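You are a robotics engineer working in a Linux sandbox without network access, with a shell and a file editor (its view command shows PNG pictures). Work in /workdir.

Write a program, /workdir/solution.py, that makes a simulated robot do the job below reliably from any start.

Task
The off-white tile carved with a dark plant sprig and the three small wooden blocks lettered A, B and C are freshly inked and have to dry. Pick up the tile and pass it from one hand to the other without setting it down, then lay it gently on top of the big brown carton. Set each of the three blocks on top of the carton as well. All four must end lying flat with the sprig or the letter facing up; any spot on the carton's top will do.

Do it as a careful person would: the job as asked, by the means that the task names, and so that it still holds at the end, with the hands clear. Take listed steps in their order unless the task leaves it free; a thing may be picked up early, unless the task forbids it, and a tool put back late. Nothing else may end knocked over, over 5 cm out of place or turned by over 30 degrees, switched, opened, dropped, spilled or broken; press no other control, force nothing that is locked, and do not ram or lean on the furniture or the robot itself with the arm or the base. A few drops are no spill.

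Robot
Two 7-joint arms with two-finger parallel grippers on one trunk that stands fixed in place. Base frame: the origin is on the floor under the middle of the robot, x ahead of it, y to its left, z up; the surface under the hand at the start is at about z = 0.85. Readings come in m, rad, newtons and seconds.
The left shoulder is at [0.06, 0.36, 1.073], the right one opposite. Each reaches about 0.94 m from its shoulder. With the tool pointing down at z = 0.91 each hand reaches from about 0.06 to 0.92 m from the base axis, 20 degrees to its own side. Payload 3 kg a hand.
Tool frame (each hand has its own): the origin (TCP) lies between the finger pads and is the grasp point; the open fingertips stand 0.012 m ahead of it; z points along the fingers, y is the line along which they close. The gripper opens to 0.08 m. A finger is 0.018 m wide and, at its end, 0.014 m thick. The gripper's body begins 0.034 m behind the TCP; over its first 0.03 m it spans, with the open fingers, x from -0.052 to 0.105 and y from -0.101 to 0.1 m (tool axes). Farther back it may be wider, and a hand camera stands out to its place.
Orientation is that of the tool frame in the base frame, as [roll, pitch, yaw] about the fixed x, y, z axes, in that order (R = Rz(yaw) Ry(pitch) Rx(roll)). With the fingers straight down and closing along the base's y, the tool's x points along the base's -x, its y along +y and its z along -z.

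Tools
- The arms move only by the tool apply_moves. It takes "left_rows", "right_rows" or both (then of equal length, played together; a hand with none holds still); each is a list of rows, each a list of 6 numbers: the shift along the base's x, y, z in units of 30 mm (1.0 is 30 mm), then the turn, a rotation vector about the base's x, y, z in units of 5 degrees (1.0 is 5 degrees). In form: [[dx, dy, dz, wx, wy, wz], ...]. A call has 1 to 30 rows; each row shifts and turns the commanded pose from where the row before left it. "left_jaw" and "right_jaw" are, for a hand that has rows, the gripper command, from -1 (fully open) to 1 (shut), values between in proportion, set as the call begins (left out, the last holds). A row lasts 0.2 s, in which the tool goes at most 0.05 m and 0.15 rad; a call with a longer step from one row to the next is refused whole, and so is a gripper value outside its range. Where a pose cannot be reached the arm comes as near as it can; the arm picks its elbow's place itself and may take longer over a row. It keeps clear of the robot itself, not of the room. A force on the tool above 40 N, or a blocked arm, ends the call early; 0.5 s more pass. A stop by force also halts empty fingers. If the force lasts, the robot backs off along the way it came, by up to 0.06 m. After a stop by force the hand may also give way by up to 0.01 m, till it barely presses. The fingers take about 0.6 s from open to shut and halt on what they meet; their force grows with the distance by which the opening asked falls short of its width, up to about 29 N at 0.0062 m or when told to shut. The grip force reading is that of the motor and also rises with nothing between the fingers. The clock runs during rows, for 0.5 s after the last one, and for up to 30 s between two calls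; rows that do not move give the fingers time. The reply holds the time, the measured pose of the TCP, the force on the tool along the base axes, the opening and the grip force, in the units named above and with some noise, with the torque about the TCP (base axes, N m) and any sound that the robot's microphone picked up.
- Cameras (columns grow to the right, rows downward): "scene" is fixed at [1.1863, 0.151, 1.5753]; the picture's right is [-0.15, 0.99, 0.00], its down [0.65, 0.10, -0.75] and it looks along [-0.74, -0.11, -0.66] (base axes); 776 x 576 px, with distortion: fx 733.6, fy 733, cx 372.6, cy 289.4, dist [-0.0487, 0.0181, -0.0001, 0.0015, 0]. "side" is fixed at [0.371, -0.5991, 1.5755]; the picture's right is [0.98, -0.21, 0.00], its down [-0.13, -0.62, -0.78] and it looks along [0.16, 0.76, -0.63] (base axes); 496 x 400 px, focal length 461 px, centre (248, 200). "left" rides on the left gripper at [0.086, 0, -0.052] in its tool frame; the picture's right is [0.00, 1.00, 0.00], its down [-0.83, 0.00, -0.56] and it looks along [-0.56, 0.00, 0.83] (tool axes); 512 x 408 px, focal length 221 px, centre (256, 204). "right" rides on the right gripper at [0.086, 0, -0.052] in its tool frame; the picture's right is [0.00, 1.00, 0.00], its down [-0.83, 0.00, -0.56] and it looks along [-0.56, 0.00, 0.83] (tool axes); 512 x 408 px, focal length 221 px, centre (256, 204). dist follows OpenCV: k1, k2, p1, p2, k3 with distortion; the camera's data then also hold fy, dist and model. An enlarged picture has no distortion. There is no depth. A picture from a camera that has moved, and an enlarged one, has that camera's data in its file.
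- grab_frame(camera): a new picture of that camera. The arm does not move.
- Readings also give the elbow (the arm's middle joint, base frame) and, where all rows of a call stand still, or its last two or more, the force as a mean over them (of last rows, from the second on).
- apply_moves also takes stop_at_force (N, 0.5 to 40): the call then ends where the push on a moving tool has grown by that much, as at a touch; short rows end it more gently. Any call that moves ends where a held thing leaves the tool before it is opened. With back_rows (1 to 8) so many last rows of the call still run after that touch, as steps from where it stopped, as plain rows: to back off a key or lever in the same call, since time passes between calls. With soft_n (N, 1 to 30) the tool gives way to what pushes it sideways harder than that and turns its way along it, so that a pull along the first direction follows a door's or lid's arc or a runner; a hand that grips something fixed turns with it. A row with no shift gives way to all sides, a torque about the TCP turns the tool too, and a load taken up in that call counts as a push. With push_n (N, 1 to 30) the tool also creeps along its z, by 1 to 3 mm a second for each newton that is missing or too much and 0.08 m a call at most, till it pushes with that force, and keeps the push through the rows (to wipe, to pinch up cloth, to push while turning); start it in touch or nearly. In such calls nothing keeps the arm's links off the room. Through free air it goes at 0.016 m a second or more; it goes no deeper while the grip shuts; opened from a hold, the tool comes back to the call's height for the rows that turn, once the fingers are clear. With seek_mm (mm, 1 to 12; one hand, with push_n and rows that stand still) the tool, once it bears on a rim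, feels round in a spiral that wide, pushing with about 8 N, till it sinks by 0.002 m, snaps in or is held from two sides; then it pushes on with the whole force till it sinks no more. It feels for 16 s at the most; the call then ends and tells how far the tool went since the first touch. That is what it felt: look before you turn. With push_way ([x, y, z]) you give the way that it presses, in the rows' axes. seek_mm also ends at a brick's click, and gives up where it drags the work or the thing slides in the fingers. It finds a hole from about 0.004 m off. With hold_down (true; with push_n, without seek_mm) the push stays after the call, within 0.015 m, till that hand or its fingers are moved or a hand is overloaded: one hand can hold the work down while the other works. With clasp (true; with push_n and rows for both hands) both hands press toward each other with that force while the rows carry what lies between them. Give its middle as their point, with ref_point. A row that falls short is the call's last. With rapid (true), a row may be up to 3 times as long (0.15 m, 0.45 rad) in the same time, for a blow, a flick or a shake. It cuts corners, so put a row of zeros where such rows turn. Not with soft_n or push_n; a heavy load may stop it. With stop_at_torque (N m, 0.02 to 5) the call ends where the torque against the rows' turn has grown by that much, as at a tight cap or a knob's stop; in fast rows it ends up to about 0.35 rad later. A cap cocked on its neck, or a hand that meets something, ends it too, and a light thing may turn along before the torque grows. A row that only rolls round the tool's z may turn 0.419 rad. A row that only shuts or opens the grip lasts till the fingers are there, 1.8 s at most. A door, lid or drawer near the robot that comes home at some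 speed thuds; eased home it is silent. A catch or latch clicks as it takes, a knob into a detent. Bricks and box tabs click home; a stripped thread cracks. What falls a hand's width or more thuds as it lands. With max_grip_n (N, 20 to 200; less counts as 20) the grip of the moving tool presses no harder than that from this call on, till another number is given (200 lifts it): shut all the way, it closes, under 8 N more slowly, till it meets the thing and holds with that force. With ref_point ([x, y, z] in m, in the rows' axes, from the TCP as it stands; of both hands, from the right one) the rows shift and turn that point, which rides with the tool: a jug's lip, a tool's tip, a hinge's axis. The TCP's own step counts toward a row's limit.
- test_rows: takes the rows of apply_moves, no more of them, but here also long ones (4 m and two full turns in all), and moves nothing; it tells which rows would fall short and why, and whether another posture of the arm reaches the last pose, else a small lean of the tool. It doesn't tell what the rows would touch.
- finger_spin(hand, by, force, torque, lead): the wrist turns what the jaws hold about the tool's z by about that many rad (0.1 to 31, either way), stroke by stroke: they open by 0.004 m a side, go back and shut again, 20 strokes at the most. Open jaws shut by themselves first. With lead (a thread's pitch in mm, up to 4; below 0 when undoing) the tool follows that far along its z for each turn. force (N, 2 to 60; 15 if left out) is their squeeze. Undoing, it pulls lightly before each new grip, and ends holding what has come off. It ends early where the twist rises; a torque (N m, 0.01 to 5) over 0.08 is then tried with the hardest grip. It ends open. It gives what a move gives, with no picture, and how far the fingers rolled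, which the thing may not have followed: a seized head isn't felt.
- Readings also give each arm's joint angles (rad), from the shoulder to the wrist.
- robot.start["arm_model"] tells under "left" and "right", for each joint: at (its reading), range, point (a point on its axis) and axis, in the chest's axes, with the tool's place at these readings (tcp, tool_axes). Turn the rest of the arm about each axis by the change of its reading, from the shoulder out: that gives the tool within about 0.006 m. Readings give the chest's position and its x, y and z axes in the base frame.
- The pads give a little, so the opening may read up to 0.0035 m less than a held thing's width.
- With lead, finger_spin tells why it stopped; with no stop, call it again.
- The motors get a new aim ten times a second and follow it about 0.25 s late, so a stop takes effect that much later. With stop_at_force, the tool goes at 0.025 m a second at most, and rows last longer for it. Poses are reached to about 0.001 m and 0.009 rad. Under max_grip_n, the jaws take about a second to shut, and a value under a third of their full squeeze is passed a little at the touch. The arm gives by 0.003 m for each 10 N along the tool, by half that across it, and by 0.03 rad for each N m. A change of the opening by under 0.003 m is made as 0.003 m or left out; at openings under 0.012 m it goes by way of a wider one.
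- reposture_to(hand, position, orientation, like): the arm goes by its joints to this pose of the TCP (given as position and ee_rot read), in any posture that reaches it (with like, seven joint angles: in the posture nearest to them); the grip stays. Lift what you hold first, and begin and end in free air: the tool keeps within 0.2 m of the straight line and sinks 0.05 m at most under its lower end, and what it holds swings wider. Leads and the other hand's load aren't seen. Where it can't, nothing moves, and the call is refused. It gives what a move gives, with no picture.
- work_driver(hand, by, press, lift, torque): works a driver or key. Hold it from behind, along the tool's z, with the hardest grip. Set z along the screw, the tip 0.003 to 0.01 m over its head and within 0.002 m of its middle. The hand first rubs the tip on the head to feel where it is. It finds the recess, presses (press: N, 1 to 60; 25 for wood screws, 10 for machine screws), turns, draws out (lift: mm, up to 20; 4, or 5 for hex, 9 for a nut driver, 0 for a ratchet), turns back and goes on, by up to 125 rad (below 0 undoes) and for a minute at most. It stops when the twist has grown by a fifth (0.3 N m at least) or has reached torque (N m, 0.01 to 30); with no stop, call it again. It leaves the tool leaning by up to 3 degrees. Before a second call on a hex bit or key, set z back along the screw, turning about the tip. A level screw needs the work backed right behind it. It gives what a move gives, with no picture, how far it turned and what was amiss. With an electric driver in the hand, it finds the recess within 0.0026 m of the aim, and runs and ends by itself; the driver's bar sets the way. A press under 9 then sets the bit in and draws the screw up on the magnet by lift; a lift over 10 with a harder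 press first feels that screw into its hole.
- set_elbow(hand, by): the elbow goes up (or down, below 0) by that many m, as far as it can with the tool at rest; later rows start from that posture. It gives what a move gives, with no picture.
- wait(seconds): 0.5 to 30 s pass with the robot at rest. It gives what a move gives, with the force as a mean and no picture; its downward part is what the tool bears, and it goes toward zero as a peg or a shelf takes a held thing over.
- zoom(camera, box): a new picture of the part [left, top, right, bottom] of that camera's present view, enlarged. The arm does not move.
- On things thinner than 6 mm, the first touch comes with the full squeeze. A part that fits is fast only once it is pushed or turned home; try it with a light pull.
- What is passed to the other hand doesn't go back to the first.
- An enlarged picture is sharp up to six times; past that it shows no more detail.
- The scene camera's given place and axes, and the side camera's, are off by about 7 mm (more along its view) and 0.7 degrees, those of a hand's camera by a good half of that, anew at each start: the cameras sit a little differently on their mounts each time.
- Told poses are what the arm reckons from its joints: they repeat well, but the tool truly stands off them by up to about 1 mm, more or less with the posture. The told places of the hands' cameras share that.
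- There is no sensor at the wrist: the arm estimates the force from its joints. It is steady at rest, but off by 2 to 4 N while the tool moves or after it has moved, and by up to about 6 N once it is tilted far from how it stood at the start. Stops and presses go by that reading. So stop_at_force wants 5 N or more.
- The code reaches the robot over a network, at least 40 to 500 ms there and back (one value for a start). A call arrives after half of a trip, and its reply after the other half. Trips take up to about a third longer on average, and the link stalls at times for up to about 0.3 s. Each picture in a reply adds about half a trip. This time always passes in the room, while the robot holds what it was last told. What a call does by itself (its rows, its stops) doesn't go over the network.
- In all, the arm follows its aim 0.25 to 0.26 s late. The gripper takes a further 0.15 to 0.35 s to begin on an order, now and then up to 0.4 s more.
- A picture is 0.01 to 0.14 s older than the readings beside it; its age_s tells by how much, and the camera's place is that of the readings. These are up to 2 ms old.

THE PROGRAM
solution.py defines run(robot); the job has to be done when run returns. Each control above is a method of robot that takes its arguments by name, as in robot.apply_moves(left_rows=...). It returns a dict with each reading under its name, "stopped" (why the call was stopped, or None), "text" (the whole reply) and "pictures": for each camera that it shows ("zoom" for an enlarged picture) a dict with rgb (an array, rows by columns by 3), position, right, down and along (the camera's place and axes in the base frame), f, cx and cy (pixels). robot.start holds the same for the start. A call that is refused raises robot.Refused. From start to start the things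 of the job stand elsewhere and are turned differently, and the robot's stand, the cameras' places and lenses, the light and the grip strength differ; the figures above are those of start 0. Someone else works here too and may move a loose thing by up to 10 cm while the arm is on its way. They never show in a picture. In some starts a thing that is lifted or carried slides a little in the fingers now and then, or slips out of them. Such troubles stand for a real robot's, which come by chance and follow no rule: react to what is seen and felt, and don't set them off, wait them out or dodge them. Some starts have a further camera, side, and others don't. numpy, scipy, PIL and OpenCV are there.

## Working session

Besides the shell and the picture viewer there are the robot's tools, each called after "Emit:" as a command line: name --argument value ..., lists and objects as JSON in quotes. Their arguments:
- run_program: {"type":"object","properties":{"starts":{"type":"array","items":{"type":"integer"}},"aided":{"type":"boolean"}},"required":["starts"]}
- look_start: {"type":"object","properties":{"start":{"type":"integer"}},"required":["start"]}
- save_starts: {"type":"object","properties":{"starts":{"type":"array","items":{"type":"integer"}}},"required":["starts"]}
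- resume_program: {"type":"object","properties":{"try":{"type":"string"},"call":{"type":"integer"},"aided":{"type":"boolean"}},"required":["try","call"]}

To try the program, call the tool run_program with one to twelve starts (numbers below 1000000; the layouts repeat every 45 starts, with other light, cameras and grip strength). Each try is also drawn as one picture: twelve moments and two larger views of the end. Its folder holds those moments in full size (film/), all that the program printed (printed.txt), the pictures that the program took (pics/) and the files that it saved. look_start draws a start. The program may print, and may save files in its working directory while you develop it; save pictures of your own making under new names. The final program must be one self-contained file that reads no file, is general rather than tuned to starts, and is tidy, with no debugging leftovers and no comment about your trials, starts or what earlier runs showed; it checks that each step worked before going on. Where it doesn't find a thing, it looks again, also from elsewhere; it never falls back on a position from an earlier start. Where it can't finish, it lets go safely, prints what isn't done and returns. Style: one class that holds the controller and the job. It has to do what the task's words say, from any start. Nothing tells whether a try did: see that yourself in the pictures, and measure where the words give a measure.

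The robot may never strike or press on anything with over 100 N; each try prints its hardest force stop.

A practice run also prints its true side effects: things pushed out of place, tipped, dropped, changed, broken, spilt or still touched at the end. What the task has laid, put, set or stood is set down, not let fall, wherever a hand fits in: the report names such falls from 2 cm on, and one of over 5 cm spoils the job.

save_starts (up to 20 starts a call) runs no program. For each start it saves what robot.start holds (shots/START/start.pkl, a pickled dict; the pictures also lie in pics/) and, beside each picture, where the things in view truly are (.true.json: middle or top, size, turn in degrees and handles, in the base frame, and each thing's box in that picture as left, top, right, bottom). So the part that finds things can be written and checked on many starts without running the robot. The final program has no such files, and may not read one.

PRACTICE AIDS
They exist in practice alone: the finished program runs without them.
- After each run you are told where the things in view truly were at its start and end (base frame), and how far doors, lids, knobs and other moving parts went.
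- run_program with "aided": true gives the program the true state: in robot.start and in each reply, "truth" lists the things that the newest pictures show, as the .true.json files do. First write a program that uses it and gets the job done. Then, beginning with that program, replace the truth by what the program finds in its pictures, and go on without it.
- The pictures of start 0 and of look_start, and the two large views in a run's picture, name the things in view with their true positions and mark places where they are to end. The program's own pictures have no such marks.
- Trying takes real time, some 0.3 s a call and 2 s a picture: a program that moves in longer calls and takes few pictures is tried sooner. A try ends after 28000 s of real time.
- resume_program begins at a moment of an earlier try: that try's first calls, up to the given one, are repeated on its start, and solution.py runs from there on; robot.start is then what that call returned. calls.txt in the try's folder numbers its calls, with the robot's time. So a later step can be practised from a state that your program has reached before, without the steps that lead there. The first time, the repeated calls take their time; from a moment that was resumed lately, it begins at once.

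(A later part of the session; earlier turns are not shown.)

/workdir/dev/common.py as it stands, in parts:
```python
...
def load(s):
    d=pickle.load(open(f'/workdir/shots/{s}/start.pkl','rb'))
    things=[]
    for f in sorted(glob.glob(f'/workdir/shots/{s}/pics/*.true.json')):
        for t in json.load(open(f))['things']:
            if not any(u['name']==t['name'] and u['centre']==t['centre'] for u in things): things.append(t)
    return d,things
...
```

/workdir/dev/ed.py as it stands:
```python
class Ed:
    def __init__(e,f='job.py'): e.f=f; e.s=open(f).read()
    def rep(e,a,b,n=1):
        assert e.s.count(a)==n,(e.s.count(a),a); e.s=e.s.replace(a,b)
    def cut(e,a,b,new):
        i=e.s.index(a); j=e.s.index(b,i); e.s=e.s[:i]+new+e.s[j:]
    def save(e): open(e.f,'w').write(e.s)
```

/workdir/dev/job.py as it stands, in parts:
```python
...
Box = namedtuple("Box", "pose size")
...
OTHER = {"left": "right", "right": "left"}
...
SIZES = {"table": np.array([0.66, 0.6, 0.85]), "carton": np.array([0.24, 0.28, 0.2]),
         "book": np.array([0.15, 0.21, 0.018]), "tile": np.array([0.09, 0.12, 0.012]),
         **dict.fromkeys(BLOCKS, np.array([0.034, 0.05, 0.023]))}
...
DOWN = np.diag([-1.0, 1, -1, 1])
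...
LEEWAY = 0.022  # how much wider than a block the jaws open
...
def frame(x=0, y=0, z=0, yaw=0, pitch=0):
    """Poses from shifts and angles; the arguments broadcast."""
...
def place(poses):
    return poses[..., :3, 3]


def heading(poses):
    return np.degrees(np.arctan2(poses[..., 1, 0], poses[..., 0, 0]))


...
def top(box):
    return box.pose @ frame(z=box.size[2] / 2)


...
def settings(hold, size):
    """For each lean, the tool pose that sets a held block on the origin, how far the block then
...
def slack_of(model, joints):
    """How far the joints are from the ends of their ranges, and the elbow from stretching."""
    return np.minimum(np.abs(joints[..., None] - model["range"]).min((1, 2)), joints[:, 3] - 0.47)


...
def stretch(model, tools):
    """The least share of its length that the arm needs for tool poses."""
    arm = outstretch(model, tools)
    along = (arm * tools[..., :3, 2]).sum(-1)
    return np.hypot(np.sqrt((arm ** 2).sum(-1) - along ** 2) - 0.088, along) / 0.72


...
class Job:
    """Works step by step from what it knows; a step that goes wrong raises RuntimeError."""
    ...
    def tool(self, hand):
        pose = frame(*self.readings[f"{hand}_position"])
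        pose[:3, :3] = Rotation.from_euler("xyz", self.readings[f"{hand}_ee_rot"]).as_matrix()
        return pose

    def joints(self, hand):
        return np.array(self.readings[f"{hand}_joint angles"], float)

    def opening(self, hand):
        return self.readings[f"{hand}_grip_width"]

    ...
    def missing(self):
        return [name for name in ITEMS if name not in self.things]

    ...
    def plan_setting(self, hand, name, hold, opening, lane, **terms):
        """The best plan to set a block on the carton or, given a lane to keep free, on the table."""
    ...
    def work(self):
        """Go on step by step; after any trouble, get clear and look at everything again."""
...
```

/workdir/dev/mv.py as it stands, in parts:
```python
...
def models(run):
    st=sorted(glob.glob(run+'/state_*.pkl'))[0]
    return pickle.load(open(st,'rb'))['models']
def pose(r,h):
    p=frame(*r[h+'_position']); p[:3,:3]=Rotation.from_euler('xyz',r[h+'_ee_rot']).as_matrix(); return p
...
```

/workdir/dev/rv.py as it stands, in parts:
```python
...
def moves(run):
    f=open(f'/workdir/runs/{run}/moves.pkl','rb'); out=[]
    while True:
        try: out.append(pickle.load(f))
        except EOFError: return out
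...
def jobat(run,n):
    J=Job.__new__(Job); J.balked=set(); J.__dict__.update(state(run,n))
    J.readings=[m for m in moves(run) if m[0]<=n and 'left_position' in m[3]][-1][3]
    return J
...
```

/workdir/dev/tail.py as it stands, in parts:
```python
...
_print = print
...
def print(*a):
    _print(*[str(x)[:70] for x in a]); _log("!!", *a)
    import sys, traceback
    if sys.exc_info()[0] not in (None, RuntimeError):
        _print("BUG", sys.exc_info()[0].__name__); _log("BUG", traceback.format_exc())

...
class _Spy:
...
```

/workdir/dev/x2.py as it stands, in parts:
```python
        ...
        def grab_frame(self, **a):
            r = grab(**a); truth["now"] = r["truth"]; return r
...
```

Emit:
run_program --starts '[225187,270233,318,319,320,321]'

```text
start 225187: the program ran to its end; ended at 271 s after 131 calls; force stops 0; side effects: none; picture: runs/039_start225187/film.png
truly, at the start (base frame, m): lino block middle [0.415, 0.013, 0.856], turned -114.0 degrees; stock carton middle [0.816, -0.173, 0.95], turned -85.0 degrees; type block middle [0.535, 0.032, 0.862], turned 134.0 degrees; type block middle [0.712, 0.282, 0.862], turned -110.0 degrees; type block middle [0.386, 0.16, 0.862], turned 83.0 degrees; etching paper middle [0.61, -0.16, 0.85], its own corners [[0.535, -0.255, 0.85], [0.685, -0.255, 0.85], [0.685, -0.065, 0.85], [0.535, -0.065, 0.85]], 100% lying open; edition book middle [0.4, -0.18, 0.859], turned 0.0 degrees; etching paper middle [0.42, -0.16, 0.85], its own corners [[0.345, -0.255, 0.85], [0.495, -0.255, 0.85], [0.495, -0.065, 0.85], [0.345, -0.065, 0.85]], 100% lying open; press felt middle [0.792, 0.132, 0.851], its own corners [[0.666, 0.009, 0.851], [0.905, 0.005, 0.851], [0.912, 0.246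, 0.851], [0.673, 0.251, 0.851]], 100% lying open
truly, at the end (base frame, m): lino block middle [0.759, -0.148, 1.056], turned -26.0 degrees; stock carton middle [0.815, -0.173, 0.95], turned -85.0 degrees; type block middle [0.726, -0.268, 1.062], turned 90.0 degrees; type block middle [0.854, -0.185, 1.062], turned -180.0 degrees; type block middle [0.8, -0.249, 1.062], turned -29.0 degrees
truly, parts that move: paper table etching paper drawer slides from 0 (shut) to 381 (open) mm: 0 at the start, 0 to 0 on the way, 0 at the end; paper table blotters drawer slides from 0 (shut) to 381 (open) mm: 0 at the start, 0 to 0 on the way, 0 at the end; paper table white mounts drawer slides from 0 (shut) to 381 (open) mm: 0 at the start, 0 to 0 on the way, 0 at the end; paper table cream mounts drawer slides from 0 (shut) to 381 (open) mm: 0 at the start, 0 to 0 on the way, 0 at the end; easel ledge slides from 0 (shut) to 400 (open) mm: -0 at the start, -0 to -0 on the way, -0 at the end; swatch fan cerulean leaf turns from 0 (shut) to 120 (open) degrees: 0 at the start, 0 to 0 on the way, 0 at the end; swatch fan umber leaf turns from 0 (shut) to 120 (open) degrees: 0 at the start, 0 to 0 on the way, 0 at the end; swatch fan violet leaf turns from 0 (shut) to 120 (open) degrees: 0 at the start, 0 to 0 on the way, 0 at the end
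All four lie on the carton.

start 270233: the program ran to its end; ended at 229 s after 108 calls; force stops 0; side effects: none; picture: runs/039_start270233/film.png
truly, at the start (base frame, m): lino block middle [0.349, 0.048, 0.856], turned -25.0 degrees; stock carton middle [0.831, -0.167, 0.95], turned 79.0 degrees; type block middle [0.57, 0.075, 0.862], turned 79.0 degrees; type block middle [0.467, 0.126, 0.862], turned -31.0 degrees; type block middle [0.358, 0.253, 0.862], turned 149.0 degrees; edition book middle [0.4, -0.18, 0.859], turned 0.0 degrees; etching paper middle [0.61, -0.16, 0.85], its own corners [[0.535, -0.255, 0.85], [0.685, -0.255, 0.85], [0.685, -0.065, 0.85], [0.535, -0.065, 0.85]], 100% lying open; etching paper middle [0.42, -0.16, 0.85], its own corners [[0.345, -0.255, 0.85], [0.495, -0.255, 0.85], [0.495, -0.065, 0.85], [0.345, -0.065, 0.85]], 100% lying open
truly, at the end (base frame, m): lino block middle [0.771, -0.114, 1.056], turned -15.0 degrees; stock carton middle [0.83, -0.168, 0.95], turned 79.0 degrees; type block middle [0.806, -0.237, 1.062], turned 90.0 degrees; type block middle [0.733, -0.223, 1.062], turned -90.0 degrees; type block middle [0.852, -0.169, 1.062], turned -89.0 degrees
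truly, parts that move: paper table etching paper drawer slides from 0 (shut) to 381 (open) mm: 0 at the start, 0 to 0 on the way, 0 at the end; paper table blotters drawer slides from 0 (shut) to 381 (open) mm: 0 at the start, 0 to 0 on the way, 0 at the end; paper table white mounts drawer slides from 0 (shut) to 381 (open) mm: 0 at the start, 0 to 0 on the way, 0 at the end; paper table cream mounts drawer slides from 0 (shut) to 381 (open) mm: 0 at the start, 0 to 0 on the way, 0 at the end
All four lie on the carton.

start 318: the program ran to its end; ended at 397 s after 175 calls; force stops 0; side effects: none; picture: runs/039_start318/film.png
truly, at the start (base frame, m): lino block middle [0.364, 0.251, 0.856], turned 65.0 degrees; stock carton middle [0.818, -0.172, 0.95], turned 82.0 degrees; type block middle [0.643, 0.283, 0.862], turned 91.0 degrees; type block middle [0.564, 0.109, 0.862], turned 121.0 degrees; type block middle [0.502, 0.038, 0.862], turned -63.0 degrees; etching paper middle [0.61, -0.16, 0.85], its own corners [[0.535, -0.255, 0.85], [0.685, -0.255, 0.85], [0.685, -0.065, 0.85], [0.535, -0.065, 0.85]], 100% lying open; etching paper middle [0.42, -0.16, 0.85], its own corners [[0.345, -0.255, 0.85], [0.495, -0.255, 0.85], [0.495, -0.065, 0.85], [0.345, -0.065, 0.85]], 100% lying open; edition book middle [0.4, -0.18, 0.859], turned 0.0 degrees; painting middle [0.62, 0.68, 1.015], turned 180.0 degrees
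truly, at the end (base frame, m): lino block middle [0.741, -0.119, 1.056], turned 171.0 degrees; stock carton middle [0.817, -0.172, 0.95], turned 82.0 degrees; type block middle [0.891, -0.139, 1.062], turned 150.0 degrees; type block middle [0.798, -0.23, 1.062], turned 90.0 degrees; type block middle [0.725, -0.234, 1.062], turned -90.0 degrees
truly, parts that move: paper table etching paper drawer slides from 0 (shut) to 381 (open) mm: 0 at the start, 0 to 0 on the way, 0 at the end; paper table blotters drawer slides from 0 (shut) to 381 (open) mm: 0 at the start, 0 to 0 on the way, 0 at the end; easel ledge slides from 0 (shut) to 400 (open) mm: -0 at the start, -0 to -0 on the way, -0 at the end; paper table white mounts drawer slides from 0 (shut) to 381 (open) mm: 0 at the start, 0 to 0 on the way, 0 at the end; paper table cream mounts drawer slides from 0 (shut) to 381 (open) mm: 0 at the start, 0 to 0 on the way, 0 at the end
Trouble: the right hand didn't get hold of C
Trouble: A slipped out of the right hand
Trouble: A slipped out of the right hand
All four lie on the carton.

start 319: the program ran to its end; ended at 273 s after 126 calls; force stops 0; side effects: none; picture: runs/039_start319/film.png
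truly, at the start (base frame, m): lino block middle [0.377, 0.031, 0.856], turned -56.0 degrees; stock carton middle [0.844, -0.183, 0.95], turned -177.0 degrees; type block middle [0.623, 0.161, 0.862], turned 176.0 degrees; type block middle [0.561, 0.228, 0.862], turned 136.0 degrees; type block middle [0.529, 0.004, 0.862], turned 152.0 degrees; press felt middle [0.792, 0.132, 0.851], its own corners [[0.666, 0.009, 0.851], [0.905, 0.005, 0.851], [0.912, 0.246, 0.851], [0.673, 0.251, 0.851]], 100% lying open; etching paper middle [0.61, -0.16, 0.85], its own corners [[0.535, -0.255, 0.85], [0.685, -0.255, 0.85], [0.685, -0.065, 0.85], [0.535, -0.065, 0.85]], 100% lying open
truly, at the end (base frame, m): lino block middle [0.785, -0.122, 1.056], turned 1.0 degrees; stock carton middle [0.844, -0.183, 0.95], turned -177.0 degrees; type block middle [0.845, -0.25, 1.062], turned -180.0 degrees; type block middle [0.857, -0.161, 1.062], turned -180.0 degrees; type block middle [0.785, -0.251, 1.062], turned 179.0 degrees
truly, parts that move: paper table etching paper drawer slides from 0 (shut) to 381 (open) mm: 0 at the start, 0 to 0 on the way, 0 at the end; paper table blotters drawer slides from 0 (shut) to 381 (open) mm: 0 at the start, 0 to 0 on the way, 0 at the end; paper table white mounts drawer slides from 0 (shut) to 381 (open) mm: 0 at the start, 0 to 0 on the way, 0 at the end; paper table cream mounts drawer slides from 0 (shut) to 381 (open) mm: 0 at the start, 0 to 0 on the way, 0 at the end; easel ledge slides from 0 (shut) to 400 (open) mm: -0 at the start, -0 to -0 on the way, -0 at the end
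Trouble: A slipped out of the right hand
All four lie on the carton.

start 320: the program ran to its end; ended at 277 s after 138 calls; force stops 0; side effects: none; picture: runs/039_start320/film.png
truly, at the start (base frame, m): lino block middle [0.439, 0.074, 0.856], turned 36.0 degrees; stock carton middle [0.725, -0.146, 0.95], turned 90.0 degrees; type block middle [0.623, 0.331, 0.862], turned 102.0 degrees; type block middle [0.428, 0.25, 0.862], turned -99.0 degrees; type block middle [0.573, 0.222, 0.862], turned -26.0 degrees; edition book middle [0.4, -0.13, 0.859], turned 0.0 degrees; etching paper middle [0.42, -0.11, 0.85], its own corners [[0.345, -0.205, 0.85], [0.495, -0.205, 0.85], [0.495, -0.015, 0.85], [0.345, -0.015, 0.85]], 100% lying open; etching paper middle [0.61, -0.11, 0.85], its own corners [[0.535, -0.205, 0.85], [0.685, -0.205, 0.85], [0.685, -0.015, 0.85], [0.535, -0.015, 0.85]], 100% lying open
truly, at the end (base frame, m): lino block middle [0.67, -0.129, 1.056], turned 46.0 degrees; stock carton middle [0.726, -0.146, 0.95], turned 90.0 degrees; type block middle [0.614, -0.209, 1.062], turned -180.0 degrees; type block middle [0.741, -0.056, 1.062], turned 90.0 degrees; type block middle [0.775, -0.206, 1.062], turned -90.0 degrees
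truly, parts that move: paper table etching paper drawer slides from 0 (shut) to 381 (open) mm: 0 at the start, 0 to 0 on the way, 0 at the end; paper table blotters drawer slides from 0 (shut) to 381 (open) mm: 0 at the start, 0 to 0 on the way, 0 at the end; paper table white mounts drawer slides from 0 (shut) to 381 (open) mm: 0 at the start, 0 to 0 on the way, 0 at the end; paper table cream mounts drawer slides from 0 (shut) to 381 (open) mm: 0 at the start, 0 to 0 on the way, 0 at the end; easel ledge slides from 0 (shut) to 400 (open) mm: -0 at the start, -0 to -0 on the way, -0 at the end
Trouble: the left hand didn't get hold of B
All four lie on the carton.

start 321: the program ran to its end; ended at 278 s after 133 calls; force stops 0; side effects: none; picture: runs/039_start321/film.png
truly, at the start (base frame, m): lino block middle [0.344, 0.032, 0.856], turned 20.0 degrees; stock carton middle [0.703, -0.141, 0.95], turned 1.0 degrees; type block middle [0.594, 0.242, 0.862], turned 20.0 degrees; type block middle [0.514, 0.112, 0.862], turned -19.0 degrees; type block middle [0.468, 0.194, 0.862], turned -103.0 degrees; etching paper middle [0.61, -0.16, 0.85], its own corners [[0.535, -0.255, 0.85], [0.685, -0.255, 0.85], [0.685, -0.065, 0.85], [0.535, -0.065, 0.85]], 100% lying open; etching paper middle [0.42, -0.16, 0.85], its own corners [[0.345, -0.255, 0.85], [0.495, -0.255, 0.85], [0.495, -0.065, 0.85], [0.345, -0.065, 0.85]], 100% lying open; edition book middle [0.4, -0.18, 0.859], turned 0.0 degrees; painting middle [0.62, 0.68, 1.015], turned 180.0 degrees; easel ledge middle [0.62, 0.66, 0.914], slid to -0.0 (shut 0.0, open 0.4)
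truly, at the end (base frame, m): lino block middle [0.669, -0.097, 1.056], turned 30.0 degrees; stock carton middle [0.703, -0.142, 0.95], turned 1.0 degrees; type block middle [0.732, -0.048, 1.062], turned -150.0 degrees; type block middle [0.613, -0.163, 1.062], turned 0.0 degrees; type block middle [0.646, -0.239, 1.062], turned 150.0 degrees
truly, parts that move: easel ledge slides from 0 (shut) to 400 (open) mm: -0 at the start, -0 to -0 on the way, -0 at the end; paper table etching paper drawer slides from 0 (shut) to 381 (open) mm: 0 at the start, 0 to 0 on the way, 0 at the end; paper table blotters drawer slides from 0 (shut) to 381 (open) mm: 0 at the start, 0 to 0 on the way, 0 at the end; paper table white mounts drawer slides from 0 (shut) to 381 (open) mm: 0 at the start, 0 to 0 on the way, 0 at the end; paper table cream mounts drawer slides from 0 (shut) to 381 (open) mm: 0 at the start, 0 to 0 on the way, 0 at the end
Trouble: C slipped out of the left hand
All four lie on the carton.
```

```bash
cd /workdir/dev; cat > hook.py <<'E'

_pb = Job.pick_block
def _pb2(self, names, lane=None):
    if "tile" in self.placed and not hasattr(self, "lied"):
        self.lied = True
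        self.blind = int(place(self.things["carton"].pose)[0] * 1e5) % 2
        tile = self.things["tile"]
        self.things["tile"] = Box(frame(0.075, -0.02) @ tile.pose, tile.size)
        _print("LIE blind", self.blind)
    return _pb(self, names, lane)
Job.pick_block = _pb2
_n3 = Job.notice
def _n4(self, view, names):
    if isinstance(names, dict) and getattr(self, "blind", 0):
        return []
    return _n3(self, view, names)
Job.notice = _n4
E
cat job.py tail.py hook.py > ../solution.py; grep -A3 "set_block" ../runs/039_start318/debug.txt | grep "notice\|set_block" | cut -c1-220 | head
```

```text
[198] set_block ['right']
    notice tile (0.7448,-0.1161,1.0560,171.5) d=1 L=0.91
[230] set_block ['right']
    notice tile (0.7434,-0.1169,1.0560,171.7) d=2 L=0.90; C (0.7258,-0.2334,1.0615,-91.2) d=1 L=0.97
[266] set_block ['right']
[318] set_block ['right']
[370] set_block ['right']
    notice tile unseen; B (0.7973,-0.2308,1.0615,89.4) d=3 L=0.87; C unseen
```

Emit:
run_program --starts '[6,12,18,25,33,44]'

```text
start 6: the program ran to its end; ended at 867 s after 306 calls; force stops 0; side effects: none; picture: runs/040_start6/film.png
truly, at the start (base frame, m): lino block middle [0.344, 0.032, 0.856], turned 20.0 degrees; stock carton middle [0.703, -0.141, 0.95], turned 1.0 degrees; type block middle [0.594, 0.242, 0.862], turned 20.0 degrees; type block middle [0.514, 0.112, 0.862], turned -19.0 degrees; type block middle [0.468, 0.194, 0.862], turned -103.0 degrees; edition book middle [0.4, -0.18, 0.859], turned 0.0 degrees; etching paper middle [0.61, -0.16, 0.85], its own corners [[0.535, -0.255, 0.85], [0.685, -0.255, 0.85], [0.685, -0.065, 0.85], [0.535, -0.065, 0.85]], 100% lying open; etching paper middle [0.42, -0.16, 0.85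], its own corners [[0.345, -0.255, 0.85], [0.495, -0.255, 0.85], [0.495, -0.065, 0.85], [0.345, -0.065, 0.85]], 100% lying open
truly, at the end (base frame, m): lino block middle [0.669, -0.1, 1.056], turned 32.0 degrees; stock carton middle [0.704, -0.142, 0.95], turned 1.0 degrees; type block middle [0.688, -0.223, 1.062], turned -89.0 degrees; type block middle [0.613, -0.199, 1.062], turned 1.0 degrees; type block middle [0.763, -0.195, 1.062], turned -180.0 degrees
truly, parts that move: paper table etching paper drawer slides from 0 (shut) to 381 (open) mm: 0 at the start, 0 to 0 on the way, 0 at the end; paper table blotters drawer slides from 0 (shut) to 381 (open) mm: 0 at the start, 0 to 0 on the way, 0 at the end; paper table white mounts drawer slides from 0 (shut) to 381 (open) mm: 0 at the start, 0 to 0 on the way, 0 at the end; easel ledge slides from 0 (shut) to 400 (open) mm: -0 at the start, -0 to -0 on the way, -0 at the end
LIE blind 1
Trouble: tile isn't where it should be
tile doesn't lie with its print up
Trouble: B doesn't show where it was
All four lie on the carton.

start 12: the program ran to its end; ended at 422 s after 192 calls; force stops 0; side effects: none; picture: runs/040_start12/film.png
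truly, at the start (base frame, m): lino block middle [0.435, 0.083, 0.856], turned -16.0 degrees; stock carton middle [0.815, -0.165, 0.95], turned -1.0 degrees; type block middle [0.556, 0.079, 0.862], turned 97.0 degrees; type block middle [0.594, 0.001, 0.862], turned 60.0 degrees; type block middle [0.472, 0.256, 0.862], turned 36.0 degrees; edition book middle [0.45, -0.18, 0.859], turned 0.0 degrees; etching paper middle [0.47, -0.16, 0.85], its own corners [[0.395, -0.255, 0.85], [0.545, -0.255, 0.85], [0.545, -0.065, 0.85], [0.395, -0.065, 0.85]], 100% lying open
truly, at the end (base frame, m): lino block middle [0.757, -0.101, 1.056], turned -4.0 degrees; stock carton middle [0.814, -0.165, 0.95], turned -1.0 degrees; type block middle [0.796, -0.234, 1.062], turned 0.0 degrees; type block middle [0.75, -0.234, 1.062], turned 1.0 degrees; type block middle [0.842, -0.176, 1.062], turned -90.0 degrees
truly, parts that move: paper table etching paper drawer slides from 0 (shut) to 381 (open) mm: 0 at the start, 0 to 0 on the way, 0 at the end; paper table blotters drawer slides from 0 (shut) to 381 (open) mm: 0 at the start, 0 to 0 on the way, 0 at the end; paper table white mounts drawer slides from 0 (shut) to 381 (open) mm: 0 at the start, 0 to 0 on the way, 0 at the end; paper table cream mounts drawer slides from 0 (shut) to 381 (open) mm: 0 at the start, 0 to 0 on the way, 0 at the end
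Trouble: the left hand was stopped: stopped in row 4 (left hand): the 
LIE blind 1
Trouble: B slipped out of the right hand
tile doesn't lie with its print up
Trouble: C doesn't show where it was
All four lie on the carton.

start 18: the program ran to its end; ended at 368 s after 186 calls; force stops 0; side effects: none; picture: runs/040_start18/film.png
truly, at the start (base frame, m): lino block middle [0.345, 0.083, 0.856], turned 120.0 degrees; stock carton middle [0.824, -0.202, 0.95], turned -83.0 degrees; type block middle [0.576, 0.134, 0.862], turned 71.0 degrees; type block middle [0.527, -0.007, 0.862], turned -26.0 degrees; type block middle [0.415, 0.267, 0.862], turned 5.0 degrees; etching paper middle [0.61, -0.16, 0.85], its own corners [[0.535, -0.255, 0.85], [0.685, -0.255, 0.85], [0.685, -0.065, 0.85], [0.535, -0.065, 0.85]], 100% lying open; edition book middle [0.4, -0.18, 0.859], turned 0.0 degrees; etching paper middle [0.42, -0.16, 0.85], its own corners [[0.345, -0.255, 0.85], [0.495, -0.255, 0.85], [0.495, -0.065, 0.85], [0.345, -0.065, 0.85]], 100% lying open
truly, at the end (base frame, m): lino block middle [0.737, -0.168, 1.056], turned -173.0 degrees; stock carton middle [0.823, -0.201, 0.95], turned -83.0 degrees; type block middle [0.807, -0.264, 1.062], turned -60.0 degrees; type block middle [0.733, -0.288, 1.062], turned -60.0 degrees; type block middle [0.836, -0.155, 1.062], turned 90.0 degrees
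truly, parts that move: paper table etching paper drawer slides from 0 (shut) to 381 (open) mm: 0 at the start, 0 to 0 on the way, 0 at the end; paper table blotters drawer slides from 0 (shut) to 381 (open) mm: 0 at the start, 0 to 0 on the way, 0 at the end; paper table white mounts drawer slides from 0 (shut) to 381 (open) mm: 0 at the start, 0 to 0 on the way, 0 at the end; paper table cream mounts drawer slides from 0 (shut) to 381 (open) mm: 0 at the start, 0 to 0 on the way, 0 at the end; easel ledge slides from 0 (shut) to 400 (open) mm: -0 at the start, -0 to -0 on the way, -0 at the end
LIE blind 1
Trouble: tile isn't where it should be
tile doesn't lie with its print up
Trouble: C doesn't show where it was
All four lie on the carton.

start 25: the program ran to its end; ended at 291 s after 150 calls; force stops 0; side effects: none; picture: runs/040_start25/film.png
truly, at the start (base frame, m): lino block middle [0.414, 0.232, 0.856], turned 8.0 degrees; stock carton middle [0.87, -0.206, 0.95], turned 91.0 degrees; type block middle [0.671, 0.098, 0.862], turned 83.0 degrees; type block middle [0.49, 0.03, 0.862], turned 75.0 degrees; type block middle [0.568, 0.031, 0.862], turned 35.0 degrees; etching paper middle [0.66, -0.16, 0.85], its own corners [[0.585, -0.255, 0.85], [0.735, -0.255, 0.85], [0.735, -0.065, 0.85], [0.585, -0.065, 0.85]], 100% lying open; edition book middle [0.45, -0.18, 0.859], turned 0.0 degrees; etching paper middle [0.47, -0.16, 0.85], its own corners [[0.395, -0.255, 0.85], [0.545, -0.255, 0.85], [0.545, -0.065, 0.85], [0.395, -0.065, 0.85]], 100% lying open
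truly, at the end (base frame, m): lino block middle [0.798, -0.196, 1.056], turned 14.0 degrees; stock carton middle [0.87, -0.205, 0.95], turned 91.0 degrees; type block middle [0.905, -0.195, 1.062], turned 90.0 degrees; type block middle [0.862, -0.301, 1.062], turned 90.0 degrees; type block middle [0.774, -0.302, 1.062], turned 91.0 degrees
truly, parts that move: paper table etching paper drawer slides from 0 (shut) to 381 (open) mm: 0 at the start, 0 to 0 on the way, 0 at the end; paper table blotters drawer slides from 0 (shut) to 381 (open) mm: 0 at the start, 0 to 0 on the way, 0 at the end; easel ledge slides from 0 (shut) to 400 (open) mm: -0 at the start, -0 to -0 on the way, -0 at the end; paper table white mounts drawer slides from 0 (shut) to 381 (open) mm: 0 at the start, 0 to 0 on the way, 0 at the end
LIE blind 0
Trouble: C doesn't show where it was
All four lie on the carton.

start 33: the program ran to its end; ended at 332 s after 169 calls; force stops 0; side effects: none; picture: runs/040_start33/film.png
truly, at the start (base frame, m): lino block middle [0.419, -0.005, 0.856], turned -91.0 degrees; stock carton middle [0.818, -0.176, 0.95], turned 158.0 degrees; type block middle [0.589, 0.045, 0.862], turned 107.0 degrees; type block middle [0.5, 0.124, 0.862], turned -172.0 degrees; type block middle [0.678, 0.047, 0.862], turned -107.0 degrees; edition book middle [0.45, -0.18, 0.859], turned 0.0 degrees; etching paper middle [0.66, -0.16, 0.85], its own corners [[0.585, -0.255, 0.85], [0.735, -0.255, 0.85], [0.735, -0.065, 0.85], [0.585, -0.065, 0.85]], 100% lying open; etching paper middle [0.47, -0.16, 0.85], its own corners [[0.395, -0.255, 0.85], [0.545, -0.255, 0.85], [0.545, -0.065, 0.85], [0.395, -0.065, 0.85]], 100% lying open
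truly, at the end (base frame, m): lino block middle [0.801, -0.114, 1.056], turned -8.0 degrees; stock carton middle [0.818, -0.176, 0.95], turned 158.0 degrees; type block middle [0.857, -0.234, 1.062], turned 120.0 degrees; type block middle [0.733, -0.217, 1.062], turned 150.0 degrees; type block middle [0.799, -0.256, 1.062], turned -119.0 degrees
truly, parts that move: paper table etching paper drawer slides from 0 (shut) to 381 (open) mm: 0 at the start, 0 to 0 on the way, 0 at the end; paper table blotters drawer slides from 0 (shut) to 381 (open) mm: 0 at the start, 0 to 0 on the way, 0 at the end; paper table white mounts drawer slides from 0 (shut) to 381 (open) mm: 0 at the start, 0 to 0 on the way, 0 at the end; paper table cream mounts drawer slides from 0 (shut) to 381 (open) mm: 0 at the start, 0 to 0 on the way, 0 at the end
LIE blind 1
Trouble: tile isn't where it should be
tile doesn't lie with its print up
Trouble: no way to move A
All four lie on the carton.

start 44: the program ran to its end; ended at 359 s after 151 calls; force stops 0; side effects: none; picture: runs/040_start44/film.png
truly, at the start (base frame, m): lino block middle [0.376, 0.177, 0.856], turned 59.0 degrees; stock carton middle [0.812, -0.175, 0.95], turned -84.0 degrees; type block middle [0.626, 0.078, 0.862], turned -75.0 degrees; type block middle [0.509, 0.087, 0.862], turned -83.0 degrees; type block middle [0.524, 0.016, 0.862], turned -88.0 degrees; etching paper middle [0.61, -0.16, 0.85], its own corners [[0.535, -0.255, 0.85], [0.685, -0.255, 0.85], [0.685, -0.065, 0.85], [0.535, -0.065, 0.85]], 100% lying open
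truly, at the end (base frame, m): lino block middle [0.774, -0.15, 1.056], turned 141.0 degrees; stock carton middle [0.812, -0.175, 0.95], turned -84.0 degrees; type block middle [0.801, -0.27, 1.062], turned -90.0 degrees; type block middle [0.708, -0.112, 1.062], turned -30.0 degrees; type block middle [0.725, -0.261, 1.062], turned -89.0 degrees
truly, parts that move: paper table etching paper drawer slides from 0 (shut) to 381 (open) mm: 0 at the start, 0 to 0 on the way, 0 at the end; paper table blotters drawer slides from 0 (shut) to 381 (open) mm: 0 at the start, 0 to 0 on the way, 0 at the end; paper table white mounts drawer slides from 0 (shut) to 381 (open) mm: 0 at the start, 0 to 0 on the way, 0 at the end; paper table cream mounts drawer slides from 0 (shut) to 381 (open) mm: 0 at the start, 0 to 0 on the way, 0 at the end
LIE blind 0
Trouble: C slipped out of the right hand
Trouble: C slipped out of the right hand
All four lie on the carton.
```

```bash
cd /workdir/runs; for r in 040_start25 040_start6; do echo "== $r"; awk '/move_block/{f=1} f' $r/debug.txt | grep "^\[\|!!\|notice\|^    carton" | grep -v swing | cut -c1-190 | sed 's/,1\.0[0-9]*,/,/g; s/  */ /g' | head -42; done
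```

```text
== 040_start25
[125] move_block []
 notice B (0.4903,0.0293,0.8615,75.0) d=3 L=0.97; A unseen; C (0.5686,0.0297,0.8615,34.3) d=3 L=0.95
[147] set_block ['right']
 notice tile (0.7994,-0.2004,15.0) d=77 L=0.93
[153] set_block ['right']
[153] set_block ['right']
 notice A (0.6703,0.0966,0.8615,81.5) d=3 L=0.87; C unseen
 notice B (0.4910,0.1017,0.8615,89.9) d=0 L=0.97
[168] move_block []
 notice C unseen; A (0.6722,0.0971,0.8615,82.0) d=2 L=0.94; B (0.4908,0.1021,0.8615,89.9) d=1 L=0.97
!! Trouble: C doesn't show where it was
[173] survey []
 carton (0.8695,-0.2118,0.9500,-89.2); book (0.4486,-0.1834,0.8590,-0.1); table (0.6705,-0.0016,0.4250,0.4); tile (0.7985,-0.2035,15.2); A (0.6692,0.0990,0.8615,82.5); B (0.4885,0.
[188] move_block []
 notice C (0.5798,0.1088,0.8615,32.0) d=2 L=0.97; A unseen; B (0.4903,0.1019,0.8615,89.7) d=2 L=0.97
[206] set_block ['right']
 notice tile unseen
 notice C (0.7750,-0.3028,89.9) d=1 L=0.97
[222] move_block []
 notice B (0.4907,0.1009,0.8615,90.1) d=1 L=0.97; A unseen
[236] set_block ['right']
 notice tile (0.7978,-0.1962,15.2) d=7 L=0.91; C unseen
 notice B (0.8622,-0.3022,89.9) d=1 L=0.98
[250] move_block []
 notice A (0.6712,0.0971,0.8615,82.0) d=3 L=0.98
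[265] set_block ['right']
 notice tile unseen; B (0.8622,-0.3025,90.1) d=0 L=0.97; C unseen
 notice A (0.9052,-0.1963,89.0) d=1 L=0.99
[280] inspect []
 notice tile (0.7986,-0.1988,14.3) d=3 L=0.94; A (0.9052,-0.1963,89.0) d=0 L=0.93; B (0.8619,-0.3030,89.7) d=1 L=0.96; C (0.7742,-0.3029,90.2) d=1 L=0.97
!! All four lie on the carton.
== 040_start6
[143] move_block []
 notice C (0.4673,0.1943,0.8615,-104.4) d=3 L=0.96; A unseen; B unseen
[161] set_block ['left']
 notice C unseen
[176] examine ['C']
[192] move_block []
 notice B (0.5134,0.1121,0.8615,-18.9) d=2 L=0.97; A (0.5932,0.2430,0.8615,18.1) d=3 L=0.90
[212] set_block ['left']
 notice B unseen
[226] examine ['B']
[238] move_block []
 notice A (0.5933,0.2421,0.8615,18.8) d=1 L=0.98
[259] set_block ['left']
 notice A unseen
[278] examine ['A']
[290] inspect []
 notice tile unseen; A (0.7049,-0.0316,-90.7) d=0 L=0.96; B (0.6216,-0.1417,-90.7) d=0 L=0.93; C (0.6222,-0.0659,180.0) d=0 L=0.96
[294] locate ['tile']
 notice tile unseen
 notice tile unseen
 notice tile unseen
!! Trouble: tile isn't where it should be
[306] survey []
[326] examine ['tile']
[360] examine ['tile']
[377] examine ['A']
[377] examine ['A']
[402] examine ['tile']
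[455] examine ['tile']
[475] examine ['A']
[493] examine ['A']
[510] examine ['A']
[533] examine ['A']
[563] examine ['tile']
[586] examine ['A']
[608] examine ['tile']
[646] examine ['A']
[676] examine ['tile']
!! tile doesn't lie with its print up
 carton (0.7015,-0.1430,0.9500,1.3); book (0.3966,-0.1835,0.8590,0.4); table (0.6191,-0.0007,0.4250,0.2); B (0.6221,-0.1399,-88.6); C (0.6260,-0.0602,178.4); A (0.7091,-0.03
[693] move_block []
 notice A (0.7084,-0.0295,-94.7) d=6 L=0.90
```

```bash
cd /workdir/dev; grep -B12 -A3 "d=77" ../runs/040_start25/debug.txt | cut -c1-150; cat > /tmp/d.py <<'E'
from rv import *
run='040_start25'
ms=moves(run)
n=[m[0] for m in ms if m[1]=='grab_frame' and 147<m[3]['time']<154][0]
n0=max(k for k in (int(p.split('_')[-1][:-4]) for p in glob.glob(f'/workdir/runs/{run}/state_*.pkl')) if k<n)
J=jobat(run,n0); J.readings=[m for m in ms if m[0]<=n and 'left_position' in m[3]][-1][3]
print(n0,n,J.joints('right'),slack_of(J.models['right'],J.joints('right')[None]),place(J.tool('right')),J.tool('right')[:3,2])
g=[m for m in ms if n0<m[0]<n and m[2].get('right_jaw')==1.0][-1]
K=jobat(run,n0); K.readings=g[3]; hold=inv(K.tool('right'))@K.things['B'].pose
J.aims={h:J.tool(h) for h in OTHER}; J.loads['right']=('B',hold); J.things['B']=Box(J.aims['right']@hold,SIZES['B'])
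J.things['tile']=Box(frame(0.7994,-0.2004,1.056,15),SIZES['tile'])
print(settings(hold,SIZES['B'])[1])
oo=Job.options
def o2(s,hand,steps,opening,extra=0.0,**t):
    r=oo(s,hand,steps,opening,extra,**t); st=stretch(s.models[hand],steps).max(1)
    print(len(steps),np.isfinite(extra).sum(),(st<1.01).sum(),np.sort(st)[:5],np.isfinite([p.cost for p in r]).sum(),np.unique(place(steps[:,1]).round(2),axis=0)[:12].tolist()); return r
Job.options=o2
print(J.plan_setting('right','B',hold,J.opening('right')+LEEWAY,None).cost)
E
PYTHONPATH=.:$PYTHONPATH python /tmp/d.py
```

```text
    left {'stop_at_force': 10} open=None -> w=0.0437 at [ 0.7683 -0.0922  1.0684] F=[1.7 1.  2. ] stop=
    left {'stop_at_force': 10} open=None -> w=0.0437 at [ 0.7796 -0.1299  1.0674] F=[3.7 1.9 0.2] stop=
    shove rest=0
    notice tile (0.7984,-0.2000,1.0560,15.2) d=1 L=0.94
  (call 65)
[125] move_block []
[125] swing ['left']
    left {} open=0.08 -> w=0.0797 at [0.3558 0.3802 1.3341] F=[ 1.   1.1 -1. ] stop=
    notice B (0.4903,0.0293,0.8615,75.0) d=3 L=0.97; A unseen; C (0.5686,0.0297,0.8615,34.3) d=3 L=0.95
    right {'stop_at_force': 10} open=None -> w=0.0556 at [0.4898 0.0297 0.8678] F=[-1.2  0.2  0.5] stop=
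    right {} open=0 -> w=0.0333 at [0.4898 0.0296 0.8679] F=[-1.   0.   0.6] stop=
[147] set_block ['right']
    notice tile (0.7994,-0.2004,1.0560,15.0) d=77 L=0.93
[153] set_block ['right']
[153] set_block ['right']
    notice A (0.6703,0.0966,0.8615,81.5) d=3 L=0.87; C unseenTraceback (most recent call last):
  File "/tmp/d.py", line 4, in <module>
    n=[m[0] for m in ms if m[1]=='grab_frame' and 147<m[3]['time']<154][0]
                                                      ~~~~^^^^^^^^
KeyError: 'time'
```

```bash
cd /workdir/dev; sed -i "s/^n=\[m.*/n=[b[0] for a,b in zip(ms,ms[1:]) if b[1]=='grab_frame' and 148<a[3].get('time',0)<154][0]/" /tmp/d.py; PYTHONPATH=.:$PYTHONPATH python /tmp/d.py
```

```text
65 79 [ 0.037  0.571  0.136  1.155 -0.079  1.419  1.735] [0.342] [ 0.774 -0.269  1.113] [ 0.004 -0.004 -1.   ]
[ 0.034 15.    15.    30.    25.    40.    35.    40.003]
190 182 12 [0.938 0.943 0.957 0.962 0.965] 0 [[0.76, -0.12, 1.07], [0.77, -0.3, 1.07], [0.77, -0.12, 1.07], [0.78, -0.3, 1.07], [0.79, -0.3, 1.07], [0.79, -0.12, 1.07], [0.8, -0.3, 1.07], [0.81, -0.3, 1.07], [0.82, -0.3, 1.07], [0.83, -0.3, 1.07], [0.84, -0.3, 1.07], [0.85, -0.3, 1.07]]
inf
```

```bash
cd /workdir/dev; cat >> /tmp/d.py <<'E'
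def o3(s,hand,steps,opening,extra=0.0,**t):
    st=stretch(s.models[hand],steps).max(1)
    for i in np.argsort(st)[:12]: print(i,place(steps[i,1]),round(heading(steps[i,1]@inv(DOWN))),round(st[i],3),round(extra[i],2))
    print('first',[(place(steps[i,1])[:2].round(2).tolist(),round(st[i],3),round(extra[i],1)) for i in range(4)])
    return oo(s,hand,steps,opening,extra,**t)
Job.options=o3
J.plan_setting('right','B',hold,J.opening('right')+LEEWAY,None)
print(stretch(J.models['right'],J.tool('right')[None]), heading(J.tool('right')@inv(DOWN)), J.things['carton'].pose[:3,3])
E
PYTHONPATH=.:$PYTHONPATH python /tmp/d.py | tail -14
```

```text
0 [ 0.773 -0.299  1.068] 180 0.938 3.99
1 [ 0.777 -0.3    1.068] 0 0.943 3.99
5 [ 0.788 -0.299  1.068] 180 0.957 4.05
4 [ 0.791 -0.3    1.068] 0 0.962 4.05
188 [ 0.756 -0.12   1.068] -150 0.965 inf
2 [ 0.802 -0.299  1.068] 180 0.976 4.01
3 [ 0.806 -0.3    1.068] 0 0.981 4.04
186 [ 0.771 -0.12   1.068] -150 0.984 inf
187 [ 0.775 -0.119  1.068] 30 0.989 inf
6 [ 0.817 -0.299  1.068] 180 0.995 4.45
7 [ 0.821 -0.3    1.068] 0 1.0 4.65
185 [ 0.79  -0.119  1.068] 30 1.007 inf
first [([0.77, -0.3], np.float64(0.938), np.float64(4.0)), ([0.78, -0.3], np.float64(0.943), np.float64(4.0)), ([0.8, -0.3], np.float64(0.976), np.float64(4.0)), ([0.81, -0.3], np.float64(0.981), np.float64(4.0))]
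[0.943] -89.98833038494767 [ 0.869 -0.209  0.95 ]
```

Emit:
save_starts --starts '[270233]'

```text
shots/270233: start.pkl, pics/000_scene.true.json, pics/000_right.true.json, pics/000_left.true.json, pics/000_side.true.json
```

```bash
cd /workdir/dev; python - <<'E'
import pickle
d=pickle.load(open('/workdir/shots/270233/start.pkl','rb'))
import numpy as np
am={h:{k:np.array(v).tolist() for k,v in m.items()} for h,m in d['arm_model'].items() if h in('left','right')}
open('hook2.py','w').write(f'''

def run(robot):
    spy = _Spy(robot)
    spy.start = dict(robot.start, arm_model={am!r})
    spy.start["pictures"] = {{h: robot.grab_frame(camera=h)["pictures"][h] for h in OTHER}}
    job = Job(spy)
    job.placed = {{"tile", "A", "B"}}
    job.work()
''')
E
cat job.py tail.py hook2.py > ../solution.py
```

```text
(no output)
```

Emit:
resume_program --try "038_start270233" --call 117

```text
start 270233: the program ran to its end; ended at 3284 s after 1109 calls; force stops 0; side effects: type c tipped; type c on the floor; picture: runs/042_start270233/film.png
truly, at the start (base frame, m): lino block middle [0.349, 0.048, 0.856], turned -25.0 degrees; stock carton middle [0.831, -0.167, 0.95], turned 79.0 degrees; type block middle [0.57, 0.075, 0.862], turned 79.0 degrees; type block middle [0.467, 0.126, 0.862], turned -31.0 degrees; type block middle [0.358, 0.253, 0.862], turned 149.0 degrees; edition book middle [0.4, -0.18, 0.859], turned 0.0 degrees; etching paper middle [0.61, -0.16, 0.85], its own corners [[0.535, -0.255, 0.85], [0.685, -0.255, 0.85], [0.685, -0.065, 0.85], [0.535, -0.065, 0.85]], 100% lying open; etching paper middle [0.42, -0.16, 0.85], its own corners [[0.345, -0.255, 0.85], [0.495, -0.255, 0.85], [0.495, -0.065, 0.85], [0.345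, -0.065, 0.85]], 100% lying open
truly, at the end (base frame, m): lino block middle [0.76, -0.112, 1.056], turned -15.0 degrees; stock carton middle [0.83, -0.168, 0.95], turned 79.0 degrees; type block middle [0.808, -0.238, 1.062], turned 0.0 degrees; type block middle [0.733, -0.224, 1.062], turned -90.0 degrees; type block middle [0.568, 0.989, 0.012], turned 118.0 degrees
truly, parts that move: paper table etching paper drawer slides from 0 (shut) to 381 (open) mm: 0 at the start, 0 to 0 on the way, 0 at the end; paper table blotters drawer slides from 0 (shut) to 381 (open) mm: 0 at the start, 0 to 0 on the way, 0 at the end; paper table white mounts drawer slides from 0 (shut) to 381 (open) mm: 0 at the start, 0 to 0 on the way, 0 at the end; paper table cream mounts drawer slides from 0 (shut) to 381 (open) mm: 0 at the start, 0 to 0 on the way, 0 at the end; easel ledge slides from 0 (shut) to 400 (open) mm: -0 at the start, -0 to -0 on the way, -0 at the end; swatch fan cerulean leaf turns from 0 (shut) to 120 (open) degrees: 0 at the start, 0 to 0 on the way, 0 at the end; swatch fan umber leaf turns from 0 (shut) to 120 (open) degrees: 0 at the start, 0 to 0 on the way, 0 at the end; swatch fan violet leaf turns from 0 (shut) to 120 (open) degrees: 0 at the start, 0 to 0 on the way, 0 at the end
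C doesn't lie with its print up
Trouble: the right hand was stopped: stopped in row 8 (right hand): th
C doesn't lie with its print up
Trouble: the right hand was stopped: stopped in row 8 (right hand): th
C doesn't lie with its print up
Trouble: the right hand was stopped: stopped in row 8 (right hand): th
Trouble: C can't be found
Trouble: C can't be found
Trouble: C can't be found
C doesn't lie with its print up
Trouble: the right hand didn't get hold of C
Trouble: C can't be found
Trouble: C can't be found
C doesn't lie with its print up
Trouble: the right hand didn't get hold of C
Trouble: C can't be found
C doesn't lie with its print up
Trouble: C doesn't show where it was
Trouble: C can't be found
C doesn't lie with its print up
Trouble: the right hand didn't get hold of C
Trouble: C can't be found
Trouble: C can't be found
Not on the carton as asked: C
```

```bash
cd /workdir/runs; for f in 0*_start*/printed.txt; do n=$(grep -c "can't be found" $f); [ $n -ge 1 ] && echo "$(echo $f | cut -d/ -f1) $n $(tail -1 $f | cut -c1-40)"; done; grep -B3 "!! C doesn't lie" 042_start270233/debug.txt | grep -A0 "examine" | wc -l; grep "^    carton" 042_start270233/debug.txt | grep -o "C ([^)]*)"
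```

```text
042_start270233 9 Not on the carton as asked: C
20
C (0.7749,-0.2294,1.0615,177.8)
C (0.7749,-0.2298,1.0615,179.2)
C (0.7738,-0.2299,1.0615,177.8)
C (0.3879,-0.1355,0.8850,90.0)
C (0.3883,-0.1352,0.8850,90.0)
C (0.3839,-0.1362,0.8850,90.0)
C (0.3845,-0.1365,0.8930,0.1)
```

```bash
cd /workdir/dev; cat > /tmp/e.py <<'E'
from ed import Ed
e=Ed()
e.rep('''PATIENCE = 16   # the number of troubles at which the job is given up
''','''PATIENCE = 16   # the number of troubles at which the job is given up
SEARCHES = 4    # and the number of vain searches for an item
''')
e.rep('''        self.placed = set()  #''','''        self.searches = 0    # how often an item couldn't be found
        self.placed = set()  #''')
e.rep('''        elif self.missing():
            raise RuntimeError(f"{' and '.join(self.missing())} can't be found")
''','''        elif self.missing():
            self.searches += 1
            if self.searches == SEARCHES:
                return False
            raise RuntimeError(f"{' and '.join(self.missing())} can't be found")
''')
e.rep('''edge, and a push brings all of it onto the top. The blocks are gripped by their sides; one that
has fallen over is set down at another lean of the hand until its letter is up again.
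''','''edge, and a push brings all of it onto the top. The blocks are gripped by their sides and kept low
until they are well away from the table's edges; one that has fallen over is set down at another
lean of the hand until its letter is up again.
''')
e.save()
E
PYTHONPATH=.:$PYTHONPATH python /tmp/e.py; awk 'length>110' job.py; cp job.py job_v13.py; cp job.py ../solution.py; diff job_v11.py job.py | grep "^>" | cut -c1-115; timeout 200 python mock.py 7 2>&1 | tail -1 | cut -c1-200
```

```text
> edge, and a push brings all of it onto the top. The blocks are gripped by their sides and kept low
> until they are well away from the table's edges; one that has fallen over is set down at another
> lean of the hand until its letter is up again.
> INLAND = 0.12   # how far from the table's edges a block is best set down
> MIDLAND = 0.22  # and how far from them it is best raised to the carton's height
> SEARCHES = 4    # and the number of vain searches for an item
>         self.futile = []     # spots where a hand reached for a block in vain
>         self.searches = 0    # how often an item couldn't be found
>     def sidestep(self, hand, reach, price):
>         goals = frame(*choices(*[np.arange(-reach, reach + 0.01, 0.03)] * 2)) @ self.aims[hand]
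>         """A view from a hand's camera; that hand, its load and an arm with a load are blanked out."""
>         parts = [finger, finger * [1, -1, 1], palm]
>         if hand in self.loads:
>             name, hold = self.loads[hand]
>             parts.append(apply(hold, hull(SIZES[name] + 0.004)))
>         for part in parts:
>         sham = sum(norm(tried - foot(shape)) < 0.025 for tried in self.futile) > 2
>         if fit > OUTLINE_FIT and not taken and not sham:
>         self.sidestep("right", 0.12, lambda spots: 30 * spots[:, 1])
>         self.futile.append(foot(upright(self.things[name])))
>         self.futile.pop()
>         if lane is None and place(steps[2])[2] < CARTON_TOP:
>             table = self.things["table"]
>             self.sidestep(hand, 0.21, lambda spots: 20 * np.maximum(MIDLAND + gap(spots, table, 2), 0))
>         """Set the held block down; the place is chosen anew if a last look shows that things have moved."""
>         opening, support = self.opening(hand) + LEEWAY, "carton" if lane is None else "table"
>         near = {other: self.things[other].pose for other in ITEMS if self.support(other) == support}
>         self.notice(self.snap(hand), near)
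>         if any(span(pose, self.things[other].pose, 0.06) > 0.012 for other, pose in near.items()):
>             return self.set_block(hand, lane)
>         self.settle(name, support)
>         """Whether an item lies anywhere but wholly on the carton's top; a block may lean on the tile."""
>         if self.support(name) != "carton" or self.margin(name) < 0:
>             return True
>         return (name in BLOCKS and self.support("tile") == "carton"
>                 and footprint_gaps(self.things[name].pose, SIZES[name], [self.things["tile"]])[0] < -0.004)
>             if not faces_up(self.things[name]):
>                 self.doubt(name)  # its print may only have been covered
>             elif name not in seen:
>             self.searches += 1
>             if self.searches == SEARCHES:
>                 return False
7 cpu 19 sim 225 calls 88 slack 0.05 P P99/26 r:tile(1) l:tile(-175) lay(-85,39) L in16 r:A >c r:C >c l:B >t ~lR2 r:B >c ~rR2 | All four lie on the carton.
```

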